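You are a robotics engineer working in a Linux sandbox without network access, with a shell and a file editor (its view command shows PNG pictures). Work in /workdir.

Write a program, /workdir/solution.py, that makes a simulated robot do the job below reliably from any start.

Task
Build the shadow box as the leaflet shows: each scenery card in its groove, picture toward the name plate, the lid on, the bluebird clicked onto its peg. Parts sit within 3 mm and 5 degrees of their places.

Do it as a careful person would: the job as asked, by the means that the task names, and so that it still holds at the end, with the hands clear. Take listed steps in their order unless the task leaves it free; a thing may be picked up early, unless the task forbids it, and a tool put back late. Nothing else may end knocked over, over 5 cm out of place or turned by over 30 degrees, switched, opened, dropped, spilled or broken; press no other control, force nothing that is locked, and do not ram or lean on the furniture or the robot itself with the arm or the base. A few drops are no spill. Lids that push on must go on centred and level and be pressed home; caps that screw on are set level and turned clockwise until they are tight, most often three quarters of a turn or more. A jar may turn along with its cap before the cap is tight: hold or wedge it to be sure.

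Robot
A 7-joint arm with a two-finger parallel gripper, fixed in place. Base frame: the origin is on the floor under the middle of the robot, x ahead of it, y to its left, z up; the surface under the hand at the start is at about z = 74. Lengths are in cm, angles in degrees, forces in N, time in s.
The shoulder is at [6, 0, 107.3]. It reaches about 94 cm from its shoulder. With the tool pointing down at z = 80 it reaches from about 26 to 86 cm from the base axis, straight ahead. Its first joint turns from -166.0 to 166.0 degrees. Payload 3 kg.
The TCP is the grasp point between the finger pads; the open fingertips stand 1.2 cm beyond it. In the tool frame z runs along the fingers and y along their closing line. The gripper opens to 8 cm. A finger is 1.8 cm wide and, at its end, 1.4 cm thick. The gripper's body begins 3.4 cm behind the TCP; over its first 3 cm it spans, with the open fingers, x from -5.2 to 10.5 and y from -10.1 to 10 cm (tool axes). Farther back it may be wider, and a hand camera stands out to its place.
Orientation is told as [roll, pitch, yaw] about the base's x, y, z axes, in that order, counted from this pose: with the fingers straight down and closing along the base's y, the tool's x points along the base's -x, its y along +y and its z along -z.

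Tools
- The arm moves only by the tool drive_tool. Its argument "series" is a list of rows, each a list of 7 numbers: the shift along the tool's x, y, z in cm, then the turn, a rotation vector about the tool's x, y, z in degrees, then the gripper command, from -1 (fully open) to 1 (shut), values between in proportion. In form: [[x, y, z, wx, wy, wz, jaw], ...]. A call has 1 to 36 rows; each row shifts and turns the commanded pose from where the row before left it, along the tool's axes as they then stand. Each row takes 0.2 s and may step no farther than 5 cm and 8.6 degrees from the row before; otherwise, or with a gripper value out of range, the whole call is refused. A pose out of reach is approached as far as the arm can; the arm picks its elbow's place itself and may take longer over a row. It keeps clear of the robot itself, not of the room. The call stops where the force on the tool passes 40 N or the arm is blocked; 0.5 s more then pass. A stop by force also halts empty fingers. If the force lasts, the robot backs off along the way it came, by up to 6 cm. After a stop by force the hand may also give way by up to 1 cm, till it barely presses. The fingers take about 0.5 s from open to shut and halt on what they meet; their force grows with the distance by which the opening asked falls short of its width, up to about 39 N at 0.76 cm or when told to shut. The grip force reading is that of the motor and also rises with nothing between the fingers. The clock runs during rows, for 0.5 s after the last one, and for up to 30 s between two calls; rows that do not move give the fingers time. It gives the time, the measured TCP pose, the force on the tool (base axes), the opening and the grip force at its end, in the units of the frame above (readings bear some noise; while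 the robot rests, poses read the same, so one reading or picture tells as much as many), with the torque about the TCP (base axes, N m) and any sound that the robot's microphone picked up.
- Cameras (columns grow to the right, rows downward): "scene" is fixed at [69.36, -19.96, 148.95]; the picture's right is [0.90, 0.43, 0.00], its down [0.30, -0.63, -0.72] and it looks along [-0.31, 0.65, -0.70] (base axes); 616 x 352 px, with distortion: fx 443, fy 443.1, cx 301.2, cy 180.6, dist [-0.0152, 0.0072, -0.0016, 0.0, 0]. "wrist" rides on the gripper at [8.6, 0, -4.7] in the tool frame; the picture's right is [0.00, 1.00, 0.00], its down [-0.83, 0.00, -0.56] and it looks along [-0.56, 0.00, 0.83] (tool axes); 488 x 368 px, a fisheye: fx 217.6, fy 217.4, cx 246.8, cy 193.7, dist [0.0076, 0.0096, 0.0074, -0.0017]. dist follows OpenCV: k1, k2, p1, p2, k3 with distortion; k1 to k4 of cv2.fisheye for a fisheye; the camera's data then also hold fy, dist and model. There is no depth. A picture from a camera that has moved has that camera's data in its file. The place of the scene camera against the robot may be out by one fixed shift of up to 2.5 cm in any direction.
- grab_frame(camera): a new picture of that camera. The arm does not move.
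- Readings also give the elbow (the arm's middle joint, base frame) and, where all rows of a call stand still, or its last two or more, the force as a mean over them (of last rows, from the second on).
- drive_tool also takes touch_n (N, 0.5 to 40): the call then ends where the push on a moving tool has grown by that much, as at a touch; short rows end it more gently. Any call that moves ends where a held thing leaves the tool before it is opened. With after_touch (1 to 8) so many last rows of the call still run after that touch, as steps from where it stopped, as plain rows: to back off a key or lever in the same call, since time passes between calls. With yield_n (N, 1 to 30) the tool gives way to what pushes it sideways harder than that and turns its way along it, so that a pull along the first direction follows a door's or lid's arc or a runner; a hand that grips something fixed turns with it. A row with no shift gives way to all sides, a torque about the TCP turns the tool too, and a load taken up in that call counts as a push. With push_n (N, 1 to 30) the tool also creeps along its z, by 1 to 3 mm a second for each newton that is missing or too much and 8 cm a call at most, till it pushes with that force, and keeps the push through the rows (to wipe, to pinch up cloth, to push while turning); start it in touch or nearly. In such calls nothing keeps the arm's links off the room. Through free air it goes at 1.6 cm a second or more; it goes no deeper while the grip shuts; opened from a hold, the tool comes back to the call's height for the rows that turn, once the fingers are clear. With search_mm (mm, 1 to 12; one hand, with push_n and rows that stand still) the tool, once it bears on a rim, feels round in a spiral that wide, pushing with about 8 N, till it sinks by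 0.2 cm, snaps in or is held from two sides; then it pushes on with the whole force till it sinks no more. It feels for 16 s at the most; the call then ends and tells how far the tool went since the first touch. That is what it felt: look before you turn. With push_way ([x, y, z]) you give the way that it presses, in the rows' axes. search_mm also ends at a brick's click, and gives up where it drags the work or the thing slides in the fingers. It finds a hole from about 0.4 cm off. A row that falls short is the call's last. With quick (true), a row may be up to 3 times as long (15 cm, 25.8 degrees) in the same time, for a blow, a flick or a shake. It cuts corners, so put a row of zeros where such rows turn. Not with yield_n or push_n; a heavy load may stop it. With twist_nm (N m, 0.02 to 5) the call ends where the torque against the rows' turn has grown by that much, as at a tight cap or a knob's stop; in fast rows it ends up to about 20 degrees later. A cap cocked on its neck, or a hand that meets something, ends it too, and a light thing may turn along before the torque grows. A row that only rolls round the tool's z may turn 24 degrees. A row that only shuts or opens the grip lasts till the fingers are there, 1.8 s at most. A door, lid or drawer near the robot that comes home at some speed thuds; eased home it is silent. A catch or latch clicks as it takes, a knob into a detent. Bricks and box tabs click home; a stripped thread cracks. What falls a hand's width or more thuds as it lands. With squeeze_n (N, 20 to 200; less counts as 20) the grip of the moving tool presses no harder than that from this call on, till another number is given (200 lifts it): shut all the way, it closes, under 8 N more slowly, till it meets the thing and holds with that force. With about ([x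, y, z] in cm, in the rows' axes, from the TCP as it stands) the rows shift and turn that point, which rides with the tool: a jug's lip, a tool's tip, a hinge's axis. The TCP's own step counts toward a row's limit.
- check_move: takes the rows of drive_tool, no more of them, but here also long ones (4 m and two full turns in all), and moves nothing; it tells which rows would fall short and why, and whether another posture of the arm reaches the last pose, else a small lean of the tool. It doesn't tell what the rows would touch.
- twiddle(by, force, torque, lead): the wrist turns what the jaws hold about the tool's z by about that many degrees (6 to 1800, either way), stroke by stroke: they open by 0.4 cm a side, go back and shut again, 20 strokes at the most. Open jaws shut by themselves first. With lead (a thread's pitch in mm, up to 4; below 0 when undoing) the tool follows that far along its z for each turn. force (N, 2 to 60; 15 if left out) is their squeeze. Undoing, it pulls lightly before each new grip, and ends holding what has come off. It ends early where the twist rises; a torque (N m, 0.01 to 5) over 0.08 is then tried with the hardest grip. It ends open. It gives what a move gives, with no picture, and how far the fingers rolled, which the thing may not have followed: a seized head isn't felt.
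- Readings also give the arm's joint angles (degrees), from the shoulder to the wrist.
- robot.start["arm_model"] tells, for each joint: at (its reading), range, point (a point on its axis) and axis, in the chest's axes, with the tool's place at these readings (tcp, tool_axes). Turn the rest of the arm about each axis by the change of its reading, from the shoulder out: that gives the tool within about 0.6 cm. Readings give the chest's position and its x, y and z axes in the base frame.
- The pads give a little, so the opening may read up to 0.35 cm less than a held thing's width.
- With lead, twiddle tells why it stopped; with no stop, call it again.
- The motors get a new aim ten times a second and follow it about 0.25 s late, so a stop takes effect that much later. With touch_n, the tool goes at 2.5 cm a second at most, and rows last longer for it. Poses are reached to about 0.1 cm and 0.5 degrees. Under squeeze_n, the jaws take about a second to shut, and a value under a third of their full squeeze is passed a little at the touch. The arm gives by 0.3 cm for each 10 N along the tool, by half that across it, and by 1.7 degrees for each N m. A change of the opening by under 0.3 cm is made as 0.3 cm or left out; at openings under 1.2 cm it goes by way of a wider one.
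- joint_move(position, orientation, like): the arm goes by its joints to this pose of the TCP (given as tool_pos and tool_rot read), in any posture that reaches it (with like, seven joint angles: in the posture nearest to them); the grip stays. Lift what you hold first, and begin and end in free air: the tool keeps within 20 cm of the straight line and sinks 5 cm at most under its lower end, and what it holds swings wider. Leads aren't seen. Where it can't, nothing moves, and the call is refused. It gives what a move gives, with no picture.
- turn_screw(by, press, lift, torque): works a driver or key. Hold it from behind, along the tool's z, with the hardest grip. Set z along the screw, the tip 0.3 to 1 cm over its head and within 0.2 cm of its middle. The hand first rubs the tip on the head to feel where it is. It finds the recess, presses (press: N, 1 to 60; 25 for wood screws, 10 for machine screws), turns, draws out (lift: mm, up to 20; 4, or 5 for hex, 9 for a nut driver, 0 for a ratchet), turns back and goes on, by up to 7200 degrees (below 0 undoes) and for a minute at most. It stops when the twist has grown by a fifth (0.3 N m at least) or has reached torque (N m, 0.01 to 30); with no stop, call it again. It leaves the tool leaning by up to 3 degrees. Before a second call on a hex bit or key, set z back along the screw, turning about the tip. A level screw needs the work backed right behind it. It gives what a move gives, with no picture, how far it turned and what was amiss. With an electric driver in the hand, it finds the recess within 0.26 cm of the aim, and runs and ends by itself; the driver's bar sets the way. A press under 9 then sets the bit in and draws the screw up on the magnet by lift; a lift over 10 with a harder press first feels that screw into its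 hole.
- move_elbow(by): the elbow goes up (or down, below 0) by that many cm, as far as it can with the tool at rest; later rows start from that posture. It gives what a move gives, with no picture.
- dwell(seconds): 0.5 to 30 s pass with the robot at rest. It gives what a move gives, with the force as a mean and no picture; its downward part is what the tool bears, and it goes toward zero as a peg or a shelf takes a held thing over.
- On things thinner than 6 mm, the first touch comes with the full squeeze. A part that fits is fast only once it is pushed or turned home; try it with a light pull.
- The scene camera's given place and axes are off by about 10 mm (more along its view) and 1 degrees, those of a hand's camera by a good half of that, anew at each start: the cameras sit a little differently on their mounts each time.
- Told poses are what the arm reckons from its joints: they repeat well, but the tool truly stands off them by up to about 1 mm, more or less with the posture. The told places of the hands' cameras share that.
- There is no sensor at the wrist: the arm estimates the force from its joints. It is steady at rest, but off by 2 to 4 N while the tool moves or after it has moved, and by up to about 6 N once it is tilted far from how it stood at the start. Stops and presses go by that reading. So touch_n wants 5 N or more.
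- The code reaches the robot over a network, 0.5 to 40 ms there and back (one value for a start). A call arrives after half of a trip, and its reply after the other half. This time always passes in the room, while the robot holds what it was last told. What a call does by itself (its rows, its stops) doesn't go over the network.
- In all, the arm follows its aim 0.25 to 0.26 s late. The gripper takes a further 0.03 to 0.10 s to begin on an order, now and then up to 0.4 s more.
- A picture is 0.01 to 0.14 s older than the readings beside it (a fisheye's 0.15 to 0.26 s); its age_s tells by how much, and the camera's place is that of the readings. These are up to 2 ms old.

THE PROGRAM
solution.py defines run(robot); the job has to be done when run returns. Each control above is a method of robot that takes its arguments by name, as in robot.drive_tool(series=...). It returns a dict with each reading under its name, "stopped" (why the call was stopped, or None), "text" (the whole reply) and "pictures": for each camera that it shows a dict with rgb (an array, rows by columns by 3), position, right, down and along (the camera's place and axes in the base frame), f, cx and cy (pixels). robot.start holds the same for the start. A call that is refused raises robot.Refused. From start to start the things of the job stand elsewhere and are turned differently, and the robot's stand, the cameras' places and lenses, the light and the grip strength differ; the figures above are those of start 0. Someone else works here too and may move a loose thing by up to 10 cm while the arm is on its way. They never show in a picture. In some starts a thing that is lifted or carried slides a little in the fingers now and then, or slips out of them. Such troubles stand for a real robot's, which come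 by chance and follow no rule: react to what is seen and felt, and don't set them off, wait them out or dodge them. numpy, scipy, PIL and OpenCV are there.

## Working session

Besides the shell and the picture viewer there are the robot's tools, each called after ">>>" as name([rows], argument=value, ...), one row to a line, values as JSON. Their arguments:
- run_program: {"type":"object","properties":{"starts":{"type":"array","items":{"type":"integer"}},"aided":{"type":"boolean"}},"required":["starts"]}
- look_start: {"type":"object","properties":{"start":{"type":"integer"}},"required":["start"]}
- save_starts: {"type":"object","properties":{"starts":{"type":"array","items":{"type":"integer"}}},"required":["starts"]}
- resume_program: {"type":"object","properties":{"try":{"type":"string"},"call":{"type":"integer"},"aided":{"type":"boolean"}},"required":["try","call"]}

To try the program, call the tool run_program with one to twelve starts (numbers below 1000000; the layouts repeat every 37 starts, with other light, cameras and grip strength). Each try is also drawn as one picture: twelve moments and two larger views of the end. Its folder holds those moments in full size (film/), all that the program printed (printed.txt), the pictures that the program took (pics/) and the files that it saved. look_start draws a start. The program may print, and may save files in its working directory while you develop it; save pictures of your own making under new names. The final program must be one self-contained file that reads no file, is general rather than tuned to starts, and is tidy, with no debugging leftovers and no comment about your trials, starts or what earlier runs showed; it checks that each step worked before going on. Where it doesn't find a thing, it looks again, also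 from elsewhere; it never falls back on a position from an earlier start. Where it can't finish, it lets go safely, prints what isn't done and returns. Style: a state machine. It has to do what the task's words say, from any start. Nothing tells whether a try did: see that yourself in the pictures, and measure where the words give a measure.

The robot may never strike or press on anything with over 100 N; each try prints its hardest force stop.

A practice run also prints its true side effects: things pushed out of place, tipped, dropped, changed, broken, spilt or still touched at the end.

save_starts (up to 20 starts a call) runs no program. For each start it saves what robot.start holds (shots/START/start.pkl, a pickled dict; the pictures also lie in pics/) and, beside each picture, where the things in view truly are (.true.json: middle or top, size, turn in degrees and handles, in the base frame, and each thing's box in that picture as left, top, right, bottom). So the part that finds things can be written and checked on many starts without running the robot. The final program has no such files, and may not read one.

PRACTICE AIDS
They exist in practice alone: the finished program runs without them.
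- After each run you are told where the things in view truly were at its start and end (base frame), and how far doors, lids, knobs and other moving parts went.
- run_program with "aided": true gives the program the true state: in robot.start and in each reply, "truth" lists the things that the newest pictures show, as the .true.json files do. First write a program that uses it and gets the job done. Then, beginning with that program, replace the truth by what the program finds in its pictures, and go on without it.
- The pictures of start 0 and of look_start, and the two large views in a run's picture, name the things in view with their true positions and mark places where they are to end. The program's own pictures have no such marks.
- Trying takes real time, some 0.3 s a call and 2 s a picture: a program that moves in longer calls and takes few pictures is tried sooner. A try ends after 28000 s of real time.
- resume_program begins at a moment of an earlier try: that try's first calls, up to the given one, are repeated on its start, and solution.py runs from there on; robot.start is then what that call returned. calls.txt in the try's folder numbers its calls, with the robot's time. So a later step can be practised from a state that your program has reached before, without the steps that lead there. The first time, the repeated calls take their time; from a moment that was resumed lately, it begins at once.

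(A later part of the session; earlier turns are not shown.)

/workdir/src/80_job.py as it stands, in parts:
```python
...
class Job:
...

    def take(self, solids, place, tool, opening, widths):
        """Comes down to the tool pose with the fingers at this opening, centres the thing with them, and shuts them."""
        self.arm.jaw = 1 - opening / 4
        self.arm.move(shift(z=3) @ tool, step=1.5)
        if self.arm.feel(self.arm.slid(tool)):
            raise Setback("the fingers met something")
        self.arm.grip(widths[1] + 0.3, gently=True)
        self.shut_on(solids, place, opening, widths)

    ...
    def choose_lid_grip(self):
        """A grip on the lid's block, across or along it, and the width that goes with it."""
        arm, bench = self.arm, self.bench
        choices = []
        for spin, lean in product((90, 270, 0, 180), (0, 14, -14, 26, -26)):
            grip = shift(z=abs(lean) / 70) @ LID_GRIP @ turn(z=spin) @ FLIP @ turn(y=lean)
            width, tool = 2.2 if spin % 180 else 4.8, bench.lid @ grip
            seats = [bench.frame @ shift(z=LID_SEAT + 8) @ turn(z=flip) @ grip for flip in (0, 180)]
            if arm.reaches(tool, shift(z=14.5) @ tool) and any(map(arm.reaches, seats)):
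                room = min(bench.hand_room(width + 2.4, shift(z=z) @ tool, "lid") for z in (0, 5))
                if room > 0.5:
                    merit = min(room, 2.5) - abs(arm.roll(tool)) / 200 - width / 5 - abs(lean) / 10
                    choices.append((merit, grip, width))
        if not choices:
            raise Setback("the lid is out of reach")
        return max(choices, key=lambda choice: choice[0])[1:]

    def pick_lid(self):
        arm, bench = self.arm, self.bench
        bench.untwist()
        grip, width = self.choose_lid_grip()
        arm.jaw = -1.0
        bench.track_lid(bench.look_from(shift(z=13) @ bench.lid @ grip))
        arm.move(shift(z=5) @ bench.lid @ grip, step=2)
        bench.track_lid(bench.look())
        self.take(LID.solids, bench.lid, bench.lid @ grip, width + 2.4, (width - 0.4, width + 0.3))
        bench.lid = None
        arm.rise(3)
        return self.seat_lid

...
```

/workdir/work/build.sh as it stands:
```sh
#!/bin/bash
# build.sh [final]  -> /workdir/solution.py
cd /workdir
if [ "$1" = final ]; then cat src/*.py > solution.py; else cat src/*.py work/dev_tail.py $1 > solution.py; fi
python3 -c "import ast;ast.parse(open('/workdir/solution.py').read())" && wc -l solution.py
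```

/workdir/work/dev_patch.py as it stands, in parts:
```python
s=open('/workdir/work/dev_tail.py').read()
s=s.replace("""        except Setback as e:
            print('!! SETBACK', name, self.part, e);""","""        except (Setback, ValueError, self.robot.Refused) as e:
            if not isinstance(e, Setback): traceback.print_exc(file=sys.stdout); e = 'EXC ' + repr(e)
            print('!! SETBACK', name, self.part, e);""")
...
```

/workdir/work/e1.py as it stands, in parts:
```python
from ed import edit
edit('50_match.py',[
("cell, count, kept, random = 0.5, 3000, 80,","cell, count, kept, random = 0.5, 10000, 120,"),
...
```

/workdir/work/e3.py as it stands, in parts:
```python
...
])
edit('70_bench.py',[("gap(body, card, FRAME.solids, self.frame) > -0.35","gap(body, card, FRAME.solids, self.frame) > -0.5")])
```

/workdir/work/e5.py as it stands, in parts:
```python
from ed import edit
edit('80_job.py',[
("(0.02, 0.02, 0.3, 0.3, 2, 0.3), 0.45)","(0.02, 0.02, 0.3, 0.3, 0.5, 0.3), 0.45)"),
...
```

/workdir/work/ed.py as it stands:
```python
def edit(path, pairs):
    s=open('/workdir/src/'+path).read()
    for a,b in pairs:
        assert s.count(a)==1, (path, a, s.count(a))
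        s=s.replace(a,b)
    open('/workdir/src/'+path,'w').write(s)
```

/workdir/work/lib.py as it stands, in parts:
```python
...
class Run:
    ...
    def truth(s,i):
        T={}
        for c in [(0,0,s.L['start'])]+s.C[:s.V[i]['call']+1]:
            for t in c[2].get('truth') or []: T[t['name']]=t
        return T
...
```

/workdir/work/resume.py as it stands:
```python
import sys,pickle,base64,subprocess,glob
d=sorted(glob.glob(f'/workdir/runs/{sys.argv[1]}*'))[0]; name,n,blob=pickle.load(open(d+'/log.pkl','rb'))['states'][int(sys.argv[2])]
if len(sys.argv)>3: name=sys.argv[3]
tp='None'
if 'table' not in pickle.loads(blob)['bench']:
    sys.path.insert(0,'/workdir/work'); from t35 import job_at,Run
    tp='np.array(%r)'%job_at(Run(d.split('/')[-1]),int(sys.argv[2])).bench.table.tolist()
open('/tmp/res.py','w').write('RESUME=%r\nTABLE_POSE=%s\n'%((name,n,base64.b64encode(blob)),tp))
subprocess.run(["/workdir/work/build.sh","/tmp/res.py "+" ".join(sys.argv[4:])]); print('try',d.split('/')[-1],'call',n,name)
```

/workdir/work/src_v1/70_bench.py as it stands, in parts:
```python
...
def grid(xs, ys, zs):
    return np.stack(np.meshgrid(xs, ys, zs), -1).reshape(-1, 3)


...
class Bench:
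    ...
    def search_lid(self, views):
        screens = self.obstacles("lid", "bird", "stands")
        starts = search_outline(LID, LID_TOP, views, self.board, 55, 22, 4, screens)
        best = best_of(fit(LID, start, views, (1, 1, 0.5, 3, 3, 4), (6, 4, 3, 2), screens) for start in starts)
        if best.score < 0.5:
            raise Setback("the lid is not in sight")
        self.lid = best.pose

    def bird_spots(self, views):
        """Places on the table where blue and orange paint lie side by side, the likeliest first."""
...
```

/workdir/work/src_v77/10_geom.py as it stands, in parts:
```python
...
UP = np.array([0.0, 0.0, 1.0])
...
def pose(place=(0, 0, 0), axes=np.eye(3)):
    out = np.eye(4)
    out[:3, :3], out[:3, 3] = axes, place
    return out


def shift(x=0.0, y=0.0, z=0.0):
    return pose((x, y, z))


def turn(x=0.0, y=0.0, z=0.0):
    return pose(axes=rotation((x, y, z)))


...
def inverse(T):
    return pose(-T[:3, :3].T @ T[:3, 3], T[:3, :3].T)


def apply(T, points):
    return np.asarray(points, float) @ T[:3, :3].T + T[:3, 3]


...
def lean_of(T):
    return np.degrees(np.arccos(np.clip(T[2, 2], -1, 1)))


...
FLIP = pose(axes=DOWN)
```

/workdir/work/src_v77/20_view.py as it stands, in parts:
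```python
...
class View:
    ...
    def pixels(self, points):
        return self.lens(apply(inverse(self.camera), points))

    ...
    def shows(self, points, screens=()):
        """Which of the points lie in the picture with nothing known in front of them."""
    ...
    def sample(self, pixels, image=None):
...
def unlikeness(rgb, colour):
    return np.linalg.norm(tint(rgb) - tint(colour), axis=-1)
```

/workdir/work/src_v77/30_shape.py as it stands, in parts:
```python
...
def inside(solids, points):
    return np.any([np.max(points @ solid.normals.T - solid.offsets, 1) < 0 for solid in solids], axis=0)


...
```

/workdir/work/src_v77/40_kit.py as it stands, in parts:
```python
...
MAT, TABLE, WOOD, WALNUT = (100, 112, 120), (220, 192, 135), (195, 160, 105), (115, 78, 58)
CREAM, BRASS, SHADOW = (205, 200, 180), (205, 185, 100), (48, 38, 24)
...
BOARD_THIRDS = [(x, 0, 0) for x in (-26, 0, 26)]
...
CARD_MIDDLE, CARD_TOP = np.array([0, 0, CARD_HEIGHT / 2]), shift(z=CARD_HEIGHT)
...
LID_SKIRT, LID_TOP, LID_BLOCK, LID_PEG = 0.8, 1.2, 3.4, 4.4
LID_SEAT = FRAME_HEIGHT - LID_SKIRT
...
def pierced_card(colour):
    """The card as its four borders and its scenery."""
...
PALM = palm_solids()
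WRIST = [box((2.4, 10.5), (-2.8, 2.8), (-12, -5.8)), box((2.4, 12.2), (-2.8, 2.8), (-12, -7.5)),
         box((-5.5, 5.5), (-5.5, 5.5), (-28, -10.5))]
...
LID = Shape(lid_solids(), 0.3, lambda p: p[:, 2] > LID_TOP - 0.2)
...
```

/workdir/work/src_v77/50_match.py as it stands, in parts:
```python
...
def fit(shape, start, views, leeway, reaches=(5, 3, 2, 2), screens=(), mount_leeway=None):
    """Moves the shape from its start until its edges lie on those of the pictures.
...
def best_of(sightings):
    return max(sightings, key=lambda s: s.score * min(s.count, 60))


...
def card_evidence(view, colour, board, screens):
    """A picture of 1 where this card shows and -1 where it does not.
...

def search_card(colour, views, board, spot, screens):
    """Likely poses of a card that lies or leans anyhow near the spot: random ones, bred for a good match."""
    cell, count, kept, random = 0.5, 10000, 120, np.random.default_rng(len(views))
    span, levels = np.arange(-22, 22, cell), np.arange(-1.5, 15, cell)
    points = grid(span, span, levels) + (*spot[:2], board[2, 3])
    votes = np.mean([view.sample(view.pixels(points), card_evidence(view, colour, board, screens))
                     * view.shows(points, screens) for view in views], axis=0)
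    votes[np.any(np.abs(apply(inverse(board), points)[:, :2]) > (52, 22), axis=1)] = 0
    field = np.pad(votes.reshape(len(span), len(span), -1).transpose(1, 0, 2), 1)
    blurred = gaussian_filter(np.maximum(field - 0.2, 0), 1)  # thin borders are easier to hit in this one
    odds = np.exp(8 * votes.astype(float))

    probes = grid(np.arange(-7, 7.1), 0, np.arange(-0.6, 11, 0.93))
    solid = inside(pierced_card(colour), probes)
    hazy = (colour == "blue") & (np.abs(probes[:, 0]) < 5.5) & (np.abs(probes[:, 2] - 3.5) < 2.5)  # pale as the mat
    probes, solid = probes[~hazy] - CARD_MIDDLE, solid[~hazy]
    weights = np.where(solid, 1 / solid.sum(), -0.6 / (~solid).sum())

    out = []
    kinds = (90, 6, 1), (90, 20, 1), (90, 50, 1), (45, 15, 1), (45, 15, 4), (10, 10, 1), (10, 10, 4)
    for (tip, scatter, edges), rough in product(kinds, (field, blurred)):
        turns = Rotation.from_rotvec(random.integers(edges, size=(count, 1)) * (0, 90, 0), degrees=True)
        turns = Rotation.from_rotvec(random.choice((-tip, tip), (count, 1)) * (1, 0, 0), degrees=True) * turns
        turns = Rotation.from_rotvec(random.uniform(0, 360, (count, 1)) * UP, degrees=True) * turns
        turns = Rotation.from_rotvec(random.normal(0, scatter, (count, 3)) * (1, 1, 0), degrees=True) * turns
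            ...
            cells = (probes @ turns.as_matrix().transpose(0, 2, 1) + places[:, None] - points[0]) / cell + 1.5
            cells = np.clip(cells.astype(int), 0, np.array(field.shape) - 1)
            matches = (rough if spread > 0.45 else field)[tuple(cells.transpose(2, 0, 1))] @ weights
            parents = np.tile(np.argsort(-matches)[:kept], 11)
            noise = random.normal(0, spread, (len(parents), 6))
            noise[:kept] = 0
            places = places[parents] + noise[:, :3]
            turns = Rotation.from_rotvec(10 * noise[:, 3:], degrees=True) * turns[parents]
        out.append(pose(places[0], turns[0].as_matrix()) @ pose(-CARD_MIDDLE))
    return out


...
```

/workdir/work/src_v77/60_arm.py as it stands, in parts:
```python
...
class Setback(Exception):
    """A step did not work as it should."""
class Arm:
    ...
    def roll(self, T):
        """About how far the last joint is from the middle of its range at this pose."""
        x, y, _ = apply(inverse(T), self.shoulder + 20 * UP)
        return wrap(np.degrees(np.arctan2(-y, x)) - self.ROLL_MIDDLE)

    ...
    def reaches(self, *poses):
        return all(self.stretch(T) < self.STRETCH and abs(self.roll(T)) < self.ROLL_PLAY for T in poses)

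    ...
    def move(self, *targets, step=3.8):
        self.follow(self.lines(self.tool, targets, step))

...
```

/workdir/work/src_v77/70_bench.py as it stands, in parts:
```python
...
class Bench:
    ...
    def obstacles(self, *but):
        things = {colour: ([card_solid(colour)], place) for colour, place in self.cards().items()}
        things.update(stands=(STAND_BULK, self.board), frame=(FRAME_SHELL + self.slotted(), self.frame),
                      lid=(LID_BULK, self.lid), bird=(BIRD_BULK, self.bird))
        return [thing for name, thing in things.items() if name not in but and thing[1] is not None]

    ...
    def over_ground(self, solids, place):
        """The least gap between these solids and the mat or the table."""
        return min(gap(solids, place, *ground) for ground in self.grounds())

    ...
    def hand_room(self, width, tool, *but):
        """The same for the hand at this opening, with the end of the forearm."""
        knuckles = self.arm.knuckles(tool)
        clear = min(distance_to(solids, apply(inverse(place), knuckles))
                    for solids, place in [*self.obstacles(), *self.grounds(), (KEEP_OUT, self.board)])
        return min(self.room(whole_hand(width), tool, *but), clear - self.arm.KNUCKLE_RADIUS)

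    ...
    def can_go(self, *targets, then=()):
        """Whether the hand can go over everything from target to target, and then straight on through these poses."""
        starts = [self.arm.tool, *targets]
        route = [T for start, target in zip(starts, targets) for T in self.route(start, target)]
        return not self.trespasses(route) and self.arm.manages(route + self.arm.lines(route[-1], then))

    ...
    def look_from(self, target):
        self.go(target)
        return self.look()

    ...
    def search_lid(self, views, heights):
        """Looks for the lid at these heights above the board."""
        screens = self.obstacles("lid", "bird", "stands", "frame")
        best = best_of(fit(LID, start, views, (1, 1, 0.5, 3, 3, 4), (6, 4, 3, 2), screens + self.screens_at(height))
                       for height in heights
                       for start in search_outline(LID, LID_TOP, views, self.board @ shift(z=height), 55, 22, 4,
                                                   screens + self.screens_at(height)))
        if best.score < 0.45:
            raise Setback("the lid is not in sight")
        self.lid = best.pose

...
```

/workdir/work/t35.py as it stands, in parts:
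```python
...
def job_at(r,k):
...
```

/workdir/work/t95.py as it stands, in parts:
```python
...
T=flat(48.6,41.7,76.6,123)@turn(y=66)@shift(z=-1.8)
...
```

View /workdir/work/a.png

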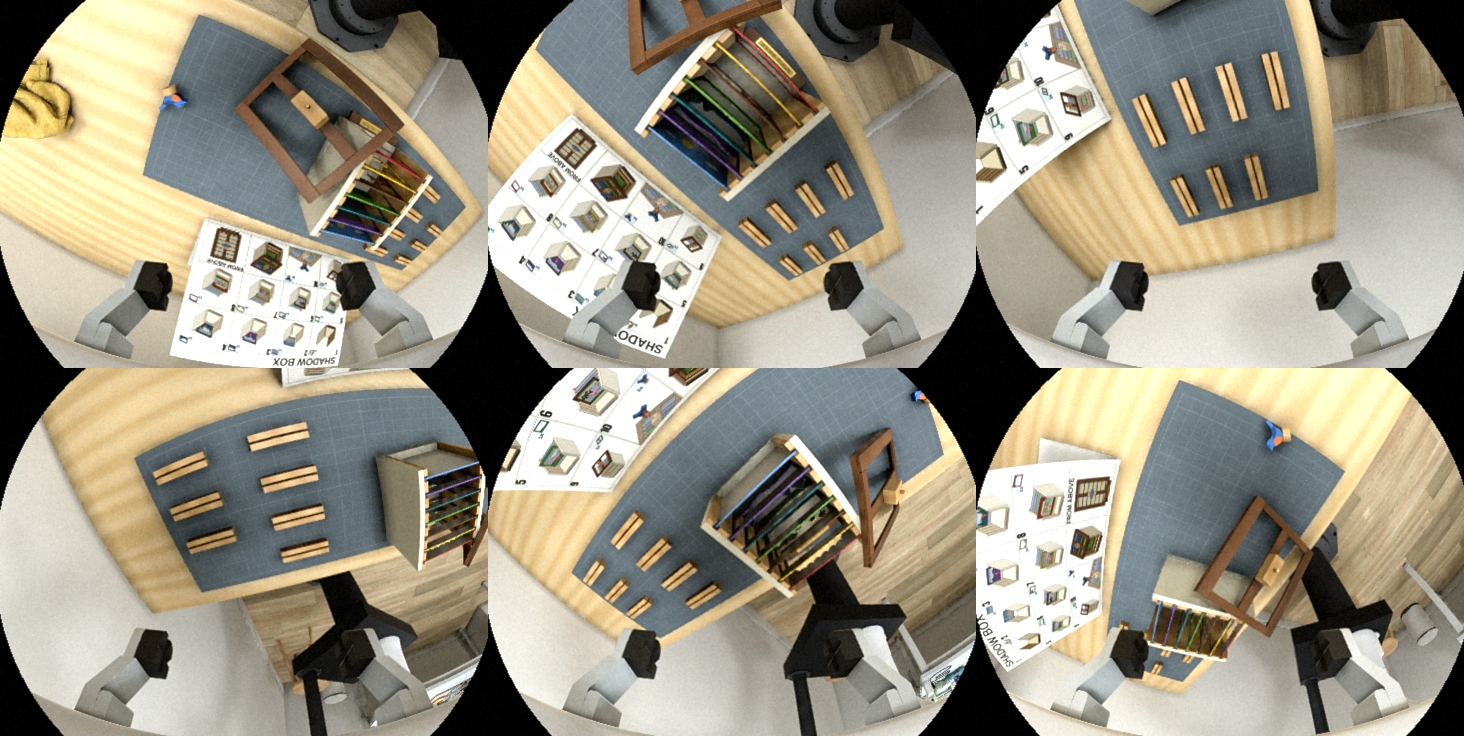

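```bash
cd /workdir; python3 - <<'E'
import sys; sys.path.insert(0,'/workdir/work')
from ed import edit
edit('50_match.py',[
('''def search_card(colour, views, board, spot, screens):
    """Likely poses of a card that lies or leans anyhow near the spot: random ones, bred for a good match."""
''','''def search_plate(probes, solid, evidence, views, board, spot, screens):
    """Likely poses of a plate that lies or leans anyhow near the spot: random ones, bred for a good match.

    The probes are points of its plane (x and z); solid tells at which of them it should show in the evidence.
    """
'''),
('''    votes = np.mean([view.sample(view.pixels(points), card_evidence(view, colour, board, screens))
                     * view.shows(points, screens) for view in views], axis=0)
''','''    votes = np.mean([view.sample(view.pixels(points), picture) * view.shows(points, screens)
                     for view, picture in zip(views, evidence)], axis=0)
'''),
('''    odds = np.exp(8 * votes.astype(float))

    probes = grid(np.arange(-7, 7.1), 0, np.arange(-0.6, 11, 0.93))
    solid = inside(pierced_card(colour), probes)
    hazy = (colour == "blue") & (np.abs(probes[:, 0]) < 5.5) & (np.abs(probes[:, 2] - 3.5) < 2.5)  # pale as the mat
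    probes, solid = probes[~hazy] - CARD_MIDDLE, solid[~hazy]
    weights''','''    odds = np.exp(8 * votes.astype(float))
    weights'''),
('''        out.append(pose(places[0], turns[0].as_matrix()) @ pose(-CARD_MIDDLE))
    return out
''','''        out.append(pose(places[0], turns[0].as_matrix()))
    return out


def search_card(colour, views, board, spot, screens):
    probes = grid(np.arange(-7, 7.1), 0, np.arange(-0.6, 11, 0.93))
    hazy = (colour == "blue") & (np.abs(probes[:, 0]) < 5.5) & (np.abs(probes[:, 2] - 3.5) < 2.5)  # pale as the mat
    probes, evidence = probes[~hazy], [card_evidence(view, colour, board, screens) for view in views]
    plates = search_plate(probes - CARD_MIDDLE, inside(pierced_card(colour), probes), evidence, views, board, spot,
                          screens)
    return [plate @ pose(-CARD_MIDDLE) for plate in plates]


def search_leaning_lid(views, board, spot, screens):
    """Likely poses of a lid that leans on something near the spot, with its block on the upper side."""
    lid = turn(x=90) @ shift(z=-(LID_SKIRT + LID_TOP) / 2)  # in the axes of its plate
    probes, evidence = grid(np.arange(-9.1, 9.2, 1.3), 0, np.arange(-9.8, 9.9, 1.4)), []
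    for view in views:
        walnut = np.min([unlikeness(view.rgb, np.multiply(WALNUT, light)) for light in (0.6, 1, 1.3)], axis=0)
        bench = np.min([unlikeness(view.rgb, colour) for colour in (MAT, TABLE, WOOD, CREAM)], axis=0)
        evidence.append(np.float32(np.clip(12 * (np.minimum(bench, 0.3) - walnut), -1, 1)))
    solid = inside(LID.solids, apply(inverse(lid), probes))
    return [max(plate @ lid, plate @ turn(z=180) @ lid, key=lambda T: T[2, 2])
            for plate in search_plate(probes, solid, evidence, views, board, spot, screens)]
'''),
])
edit('70_bench.py',[
('''        """Looks for the lid at these heights above the board."""
''','''        """Looks for the lid lying level at these heights above the board, and else for one that leans."""
'''),
('''        if best.score < 0.45:
            raise Setback("the lid is not in sight")
''','''        screens = self.obstacles("lid", "bird", "stands")
        for spot in (self.frame[:3, 3], *apply(self.board, BOARD_THIRDS)):
            if best.score < 0.6:
                starts = search_leaning_lid(views, self.board, spot, screens)
                best = best_of([best, *(fit(LID, T, views, (1, 1, 1, 8, 8, 8), (8, 5, 3, 2), screens) for T in starts)])
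        if best.score < 0.45:
            raise Setback("the lid is not in sight")
'''),
])
edit('80_job.py',[
('''    def take(self, solids, place, tool, opening, widths):''','''    def take(self, solids, place, tool, opening, widths, up=UP):'''),
('''        self.arm.move(shift(z=3) @ tool, step=1.5)''','''        self.arm.move(pose(3 * up) @ tool, step=1.5)'''),
('''            if arm.reaches(tool, shift(z=14.5) @ tool) and any(map(arm.reaches, seats)):
                room = min(bench.hand_room(width + 2.4, shift(z=z) @ tool, "lid") for z in (0, 5))
                if room > 0.5:
                    merit = min(room, 2.5) - abs(arm.roll(tool)) / 200 - width / 5 - abs(lean) / 10
                    choices.append((merit, grip, width))
        if not choices:
            raise Setback("the lid is out of reach")
        return max(choices, key=lambda choice: choice[0])[1:]
''','''            way_in = [bench.lid @ shift(z=z) @ grip for z in (13, 5, 0)]
            if arm.reaches(*way_in, shift(z=14.5) @ tool) and any(map(arm.reaches, seats)):
                room = min(bench.hand_room(width + 2.4, T, "lid") for T in way_in)
                if min(room, bench.over_ground(PALM + WRIST, tool)) > 0.5:
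                    merit = min(room, 2.5) - abs(arm.roll(tool)) / 200 - width / 5 - abs(lean) / 10
                    choices.append((merit, way_in, grip, width))
        for _, way_in, grip, width in sorted(choices, key=lambda choice: -choice[0]):
            if bench.can_go(way_in[0], then=way_in[1:]):
                return grip, width
        raise Setback("the lid is out of reach")
'''),
('''bench.look_from(shift(z=13) @ bench.lid @ grip))''','''bench.look_from(bench.lid @ shift(z=13) @ grip))'''),
('''        arm.move(shift(z=5) @ bench.lid @ grip, step=2)''','''        arm.move(bench.lid @ shift(z=5) @ grip, step=2)'''),
('''width + 2.4, (width - 0.4, width + 0.3))''','''width + 2.4, (width - 0.4, width + 0.3), bench.lid[:3, 2])'''),
])
E
work/build.sh; awk 'length>120' src/*.py; cat > work/t108.py <<'E'
from t35 import *
import time
r=Run(sys.argv[1]); S=r.L['states']; n=0
for k,(name,c,blob) in enumerate(S):
    if name!='recover': continue
    job=job_at(r,k); b=job.bench
    if len(b.placed)<7: continue
    idx=[i for i,v in enumerate(r.V) if v['call']>=c and 'overview' in v['where']][:3]
    if len(idx)<3 or n>=int(sys.argv[2]): continue
    n+=1; V=[r.view(i) for i in idx]; t=time.time(); b.load=[]
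    tr=next((r.truth(i)['shadow box lid'] for i in idx if 'shadow box lid' in (r.truth(i) or {})),None)
    try:
        b.search_lid(V,[0,LID_SEAT]); s=fit(LID,b.lid,V,(1,1,1,8,8,8),(2,),b.obstacles('lid','bird','stands'))
        print(k,apply(b.lid,(0,0,2.2)).round(1),round(lean_of(b.lid)),round(s.score,2),'%.0fs'%(time.time()-t),'true',tr and (tr['centre'],tr['tilt']),end=' ')
        g,w=job.choose_lid_grip(); print('grip',w,round(lean_of(b.lid@g@FLIP)))
    except Setback as e: print(k,e,'%.0fs'%(time.time()-t),tr and (tr['centre'],tr['tilt']))
E
cd work; timeout 550 python3 t108.py 077_start3037 5
```

```text
2623 solution.py
37 [54.  23.6 82.3] 41 0.91 7s true ([54.0, 23.6, 82.6], 41) grip 2.2 41
38 [54.  23.5 82.4] 41 0.93 7s true ([54.0, 23.6, 82.6], 41) grip 2.2 41
39 [54.  23.5 82.1] 41 0.81 7s true ([54.0, 23.6, 82.6], 41) grip 2.2 41
40 [54.  23.6 82.3] 41 0.88 7s true ([54.0, 23.6, 82.6], 41) grip 2.2 41
41 [54.  23.6 82.2] 41 0.94 7s true ([54.0, 23.6, 82.6], 41) grip 2.2 41
```

```bash
cd /workdir && ls runs | tail -20 && python3 work/resume.py 077_start3037 37 && grep "^==" runs/077_start3037/trace.txt | sed -n 30,50p
```

```text
073_start4006
073_start4007
073_start4008
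073_start4009
073_start4010
073_start4011
075_start1009
075_start3007
075_start4006
076_start1009
076_start3007
076_start4006
077_start3025
077_start3037
077_start3039
077_start3042
077_start3043
077_start3044
077_start3045
077_start3046
2625 solution.py
try 077_start3037 call 267 recover
== [29] pick_card yellow @211
== [30] slot_card yellow @222
== [31] check_card yellow @231
== [32] pick_card red @233
== [33] slot_card red @245
== [34] check_card red @254
== [35] pick_lid lid @256
== [36] seat_lid lid @266
== [37] recover lid @267
== [38] recover lid @277
== [39] recover lid @286
== [40] recover lid @295
== [41] recover lid @304
== [42] recover lid @313
== [43] recover lid @322
== [44] recover lid @331
== [45] recover lid @340
== [46] recover lid @349
== [47] recover lid @358
== [48] give_up lid @367
```

```bash
cd /workdir && cp work/final_073.py solution.py && cmp solution.py work/final_073.py && python3 -c "import solution; print('imports, run:', callable(solution.run))" && wc -l solution.py && echo "long lines: $(awk 'length>120' solution.py | wc -l)" && echo "--- file use / debug:" && grep -nE "\bopen\(|pickle|np\.load|imread|imwrite|truth|trace|DROPS" solution.py | head; echo "--- prints:"; grep -n "print(" solution.py; echo "--- run 073:"; for d in runs/073_start40*; do echo "$d: $(tail -n 1 $d/printed.txt | cut -c1-110)"; done
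```

```text
imports, run: True
2495 solution.py
long lines: 0
--- file use / debug:
--- prints:
1760:                print(f"{task}: {trouble}")
1765:        print("Not done: " + ", ".join(missing) if missing else "The shadow box is built.")
--- run 073:
runs/073_start4000: The shadow box is built.
runs/073_start4001: The shadow box is built.
runs/073_start4002: The shadow box is built.
runs/073_start4003: The shadow box is built.
runs/073_start4004: The shadow box is built.
runs/073_start4005: The shadow box is built.
runs/073_start4006: Not done: blue, purple, teal, green, brown, yellow, red, lid, bird
runs/073_start4007: The shadow box is built.
runs/073_start4008: The shadow box is built.
runs/073_start4009: The shadow box is built.
runs/073_start4010: The shadow box is built.
runs/073_start4011: The shadow box is built.
```

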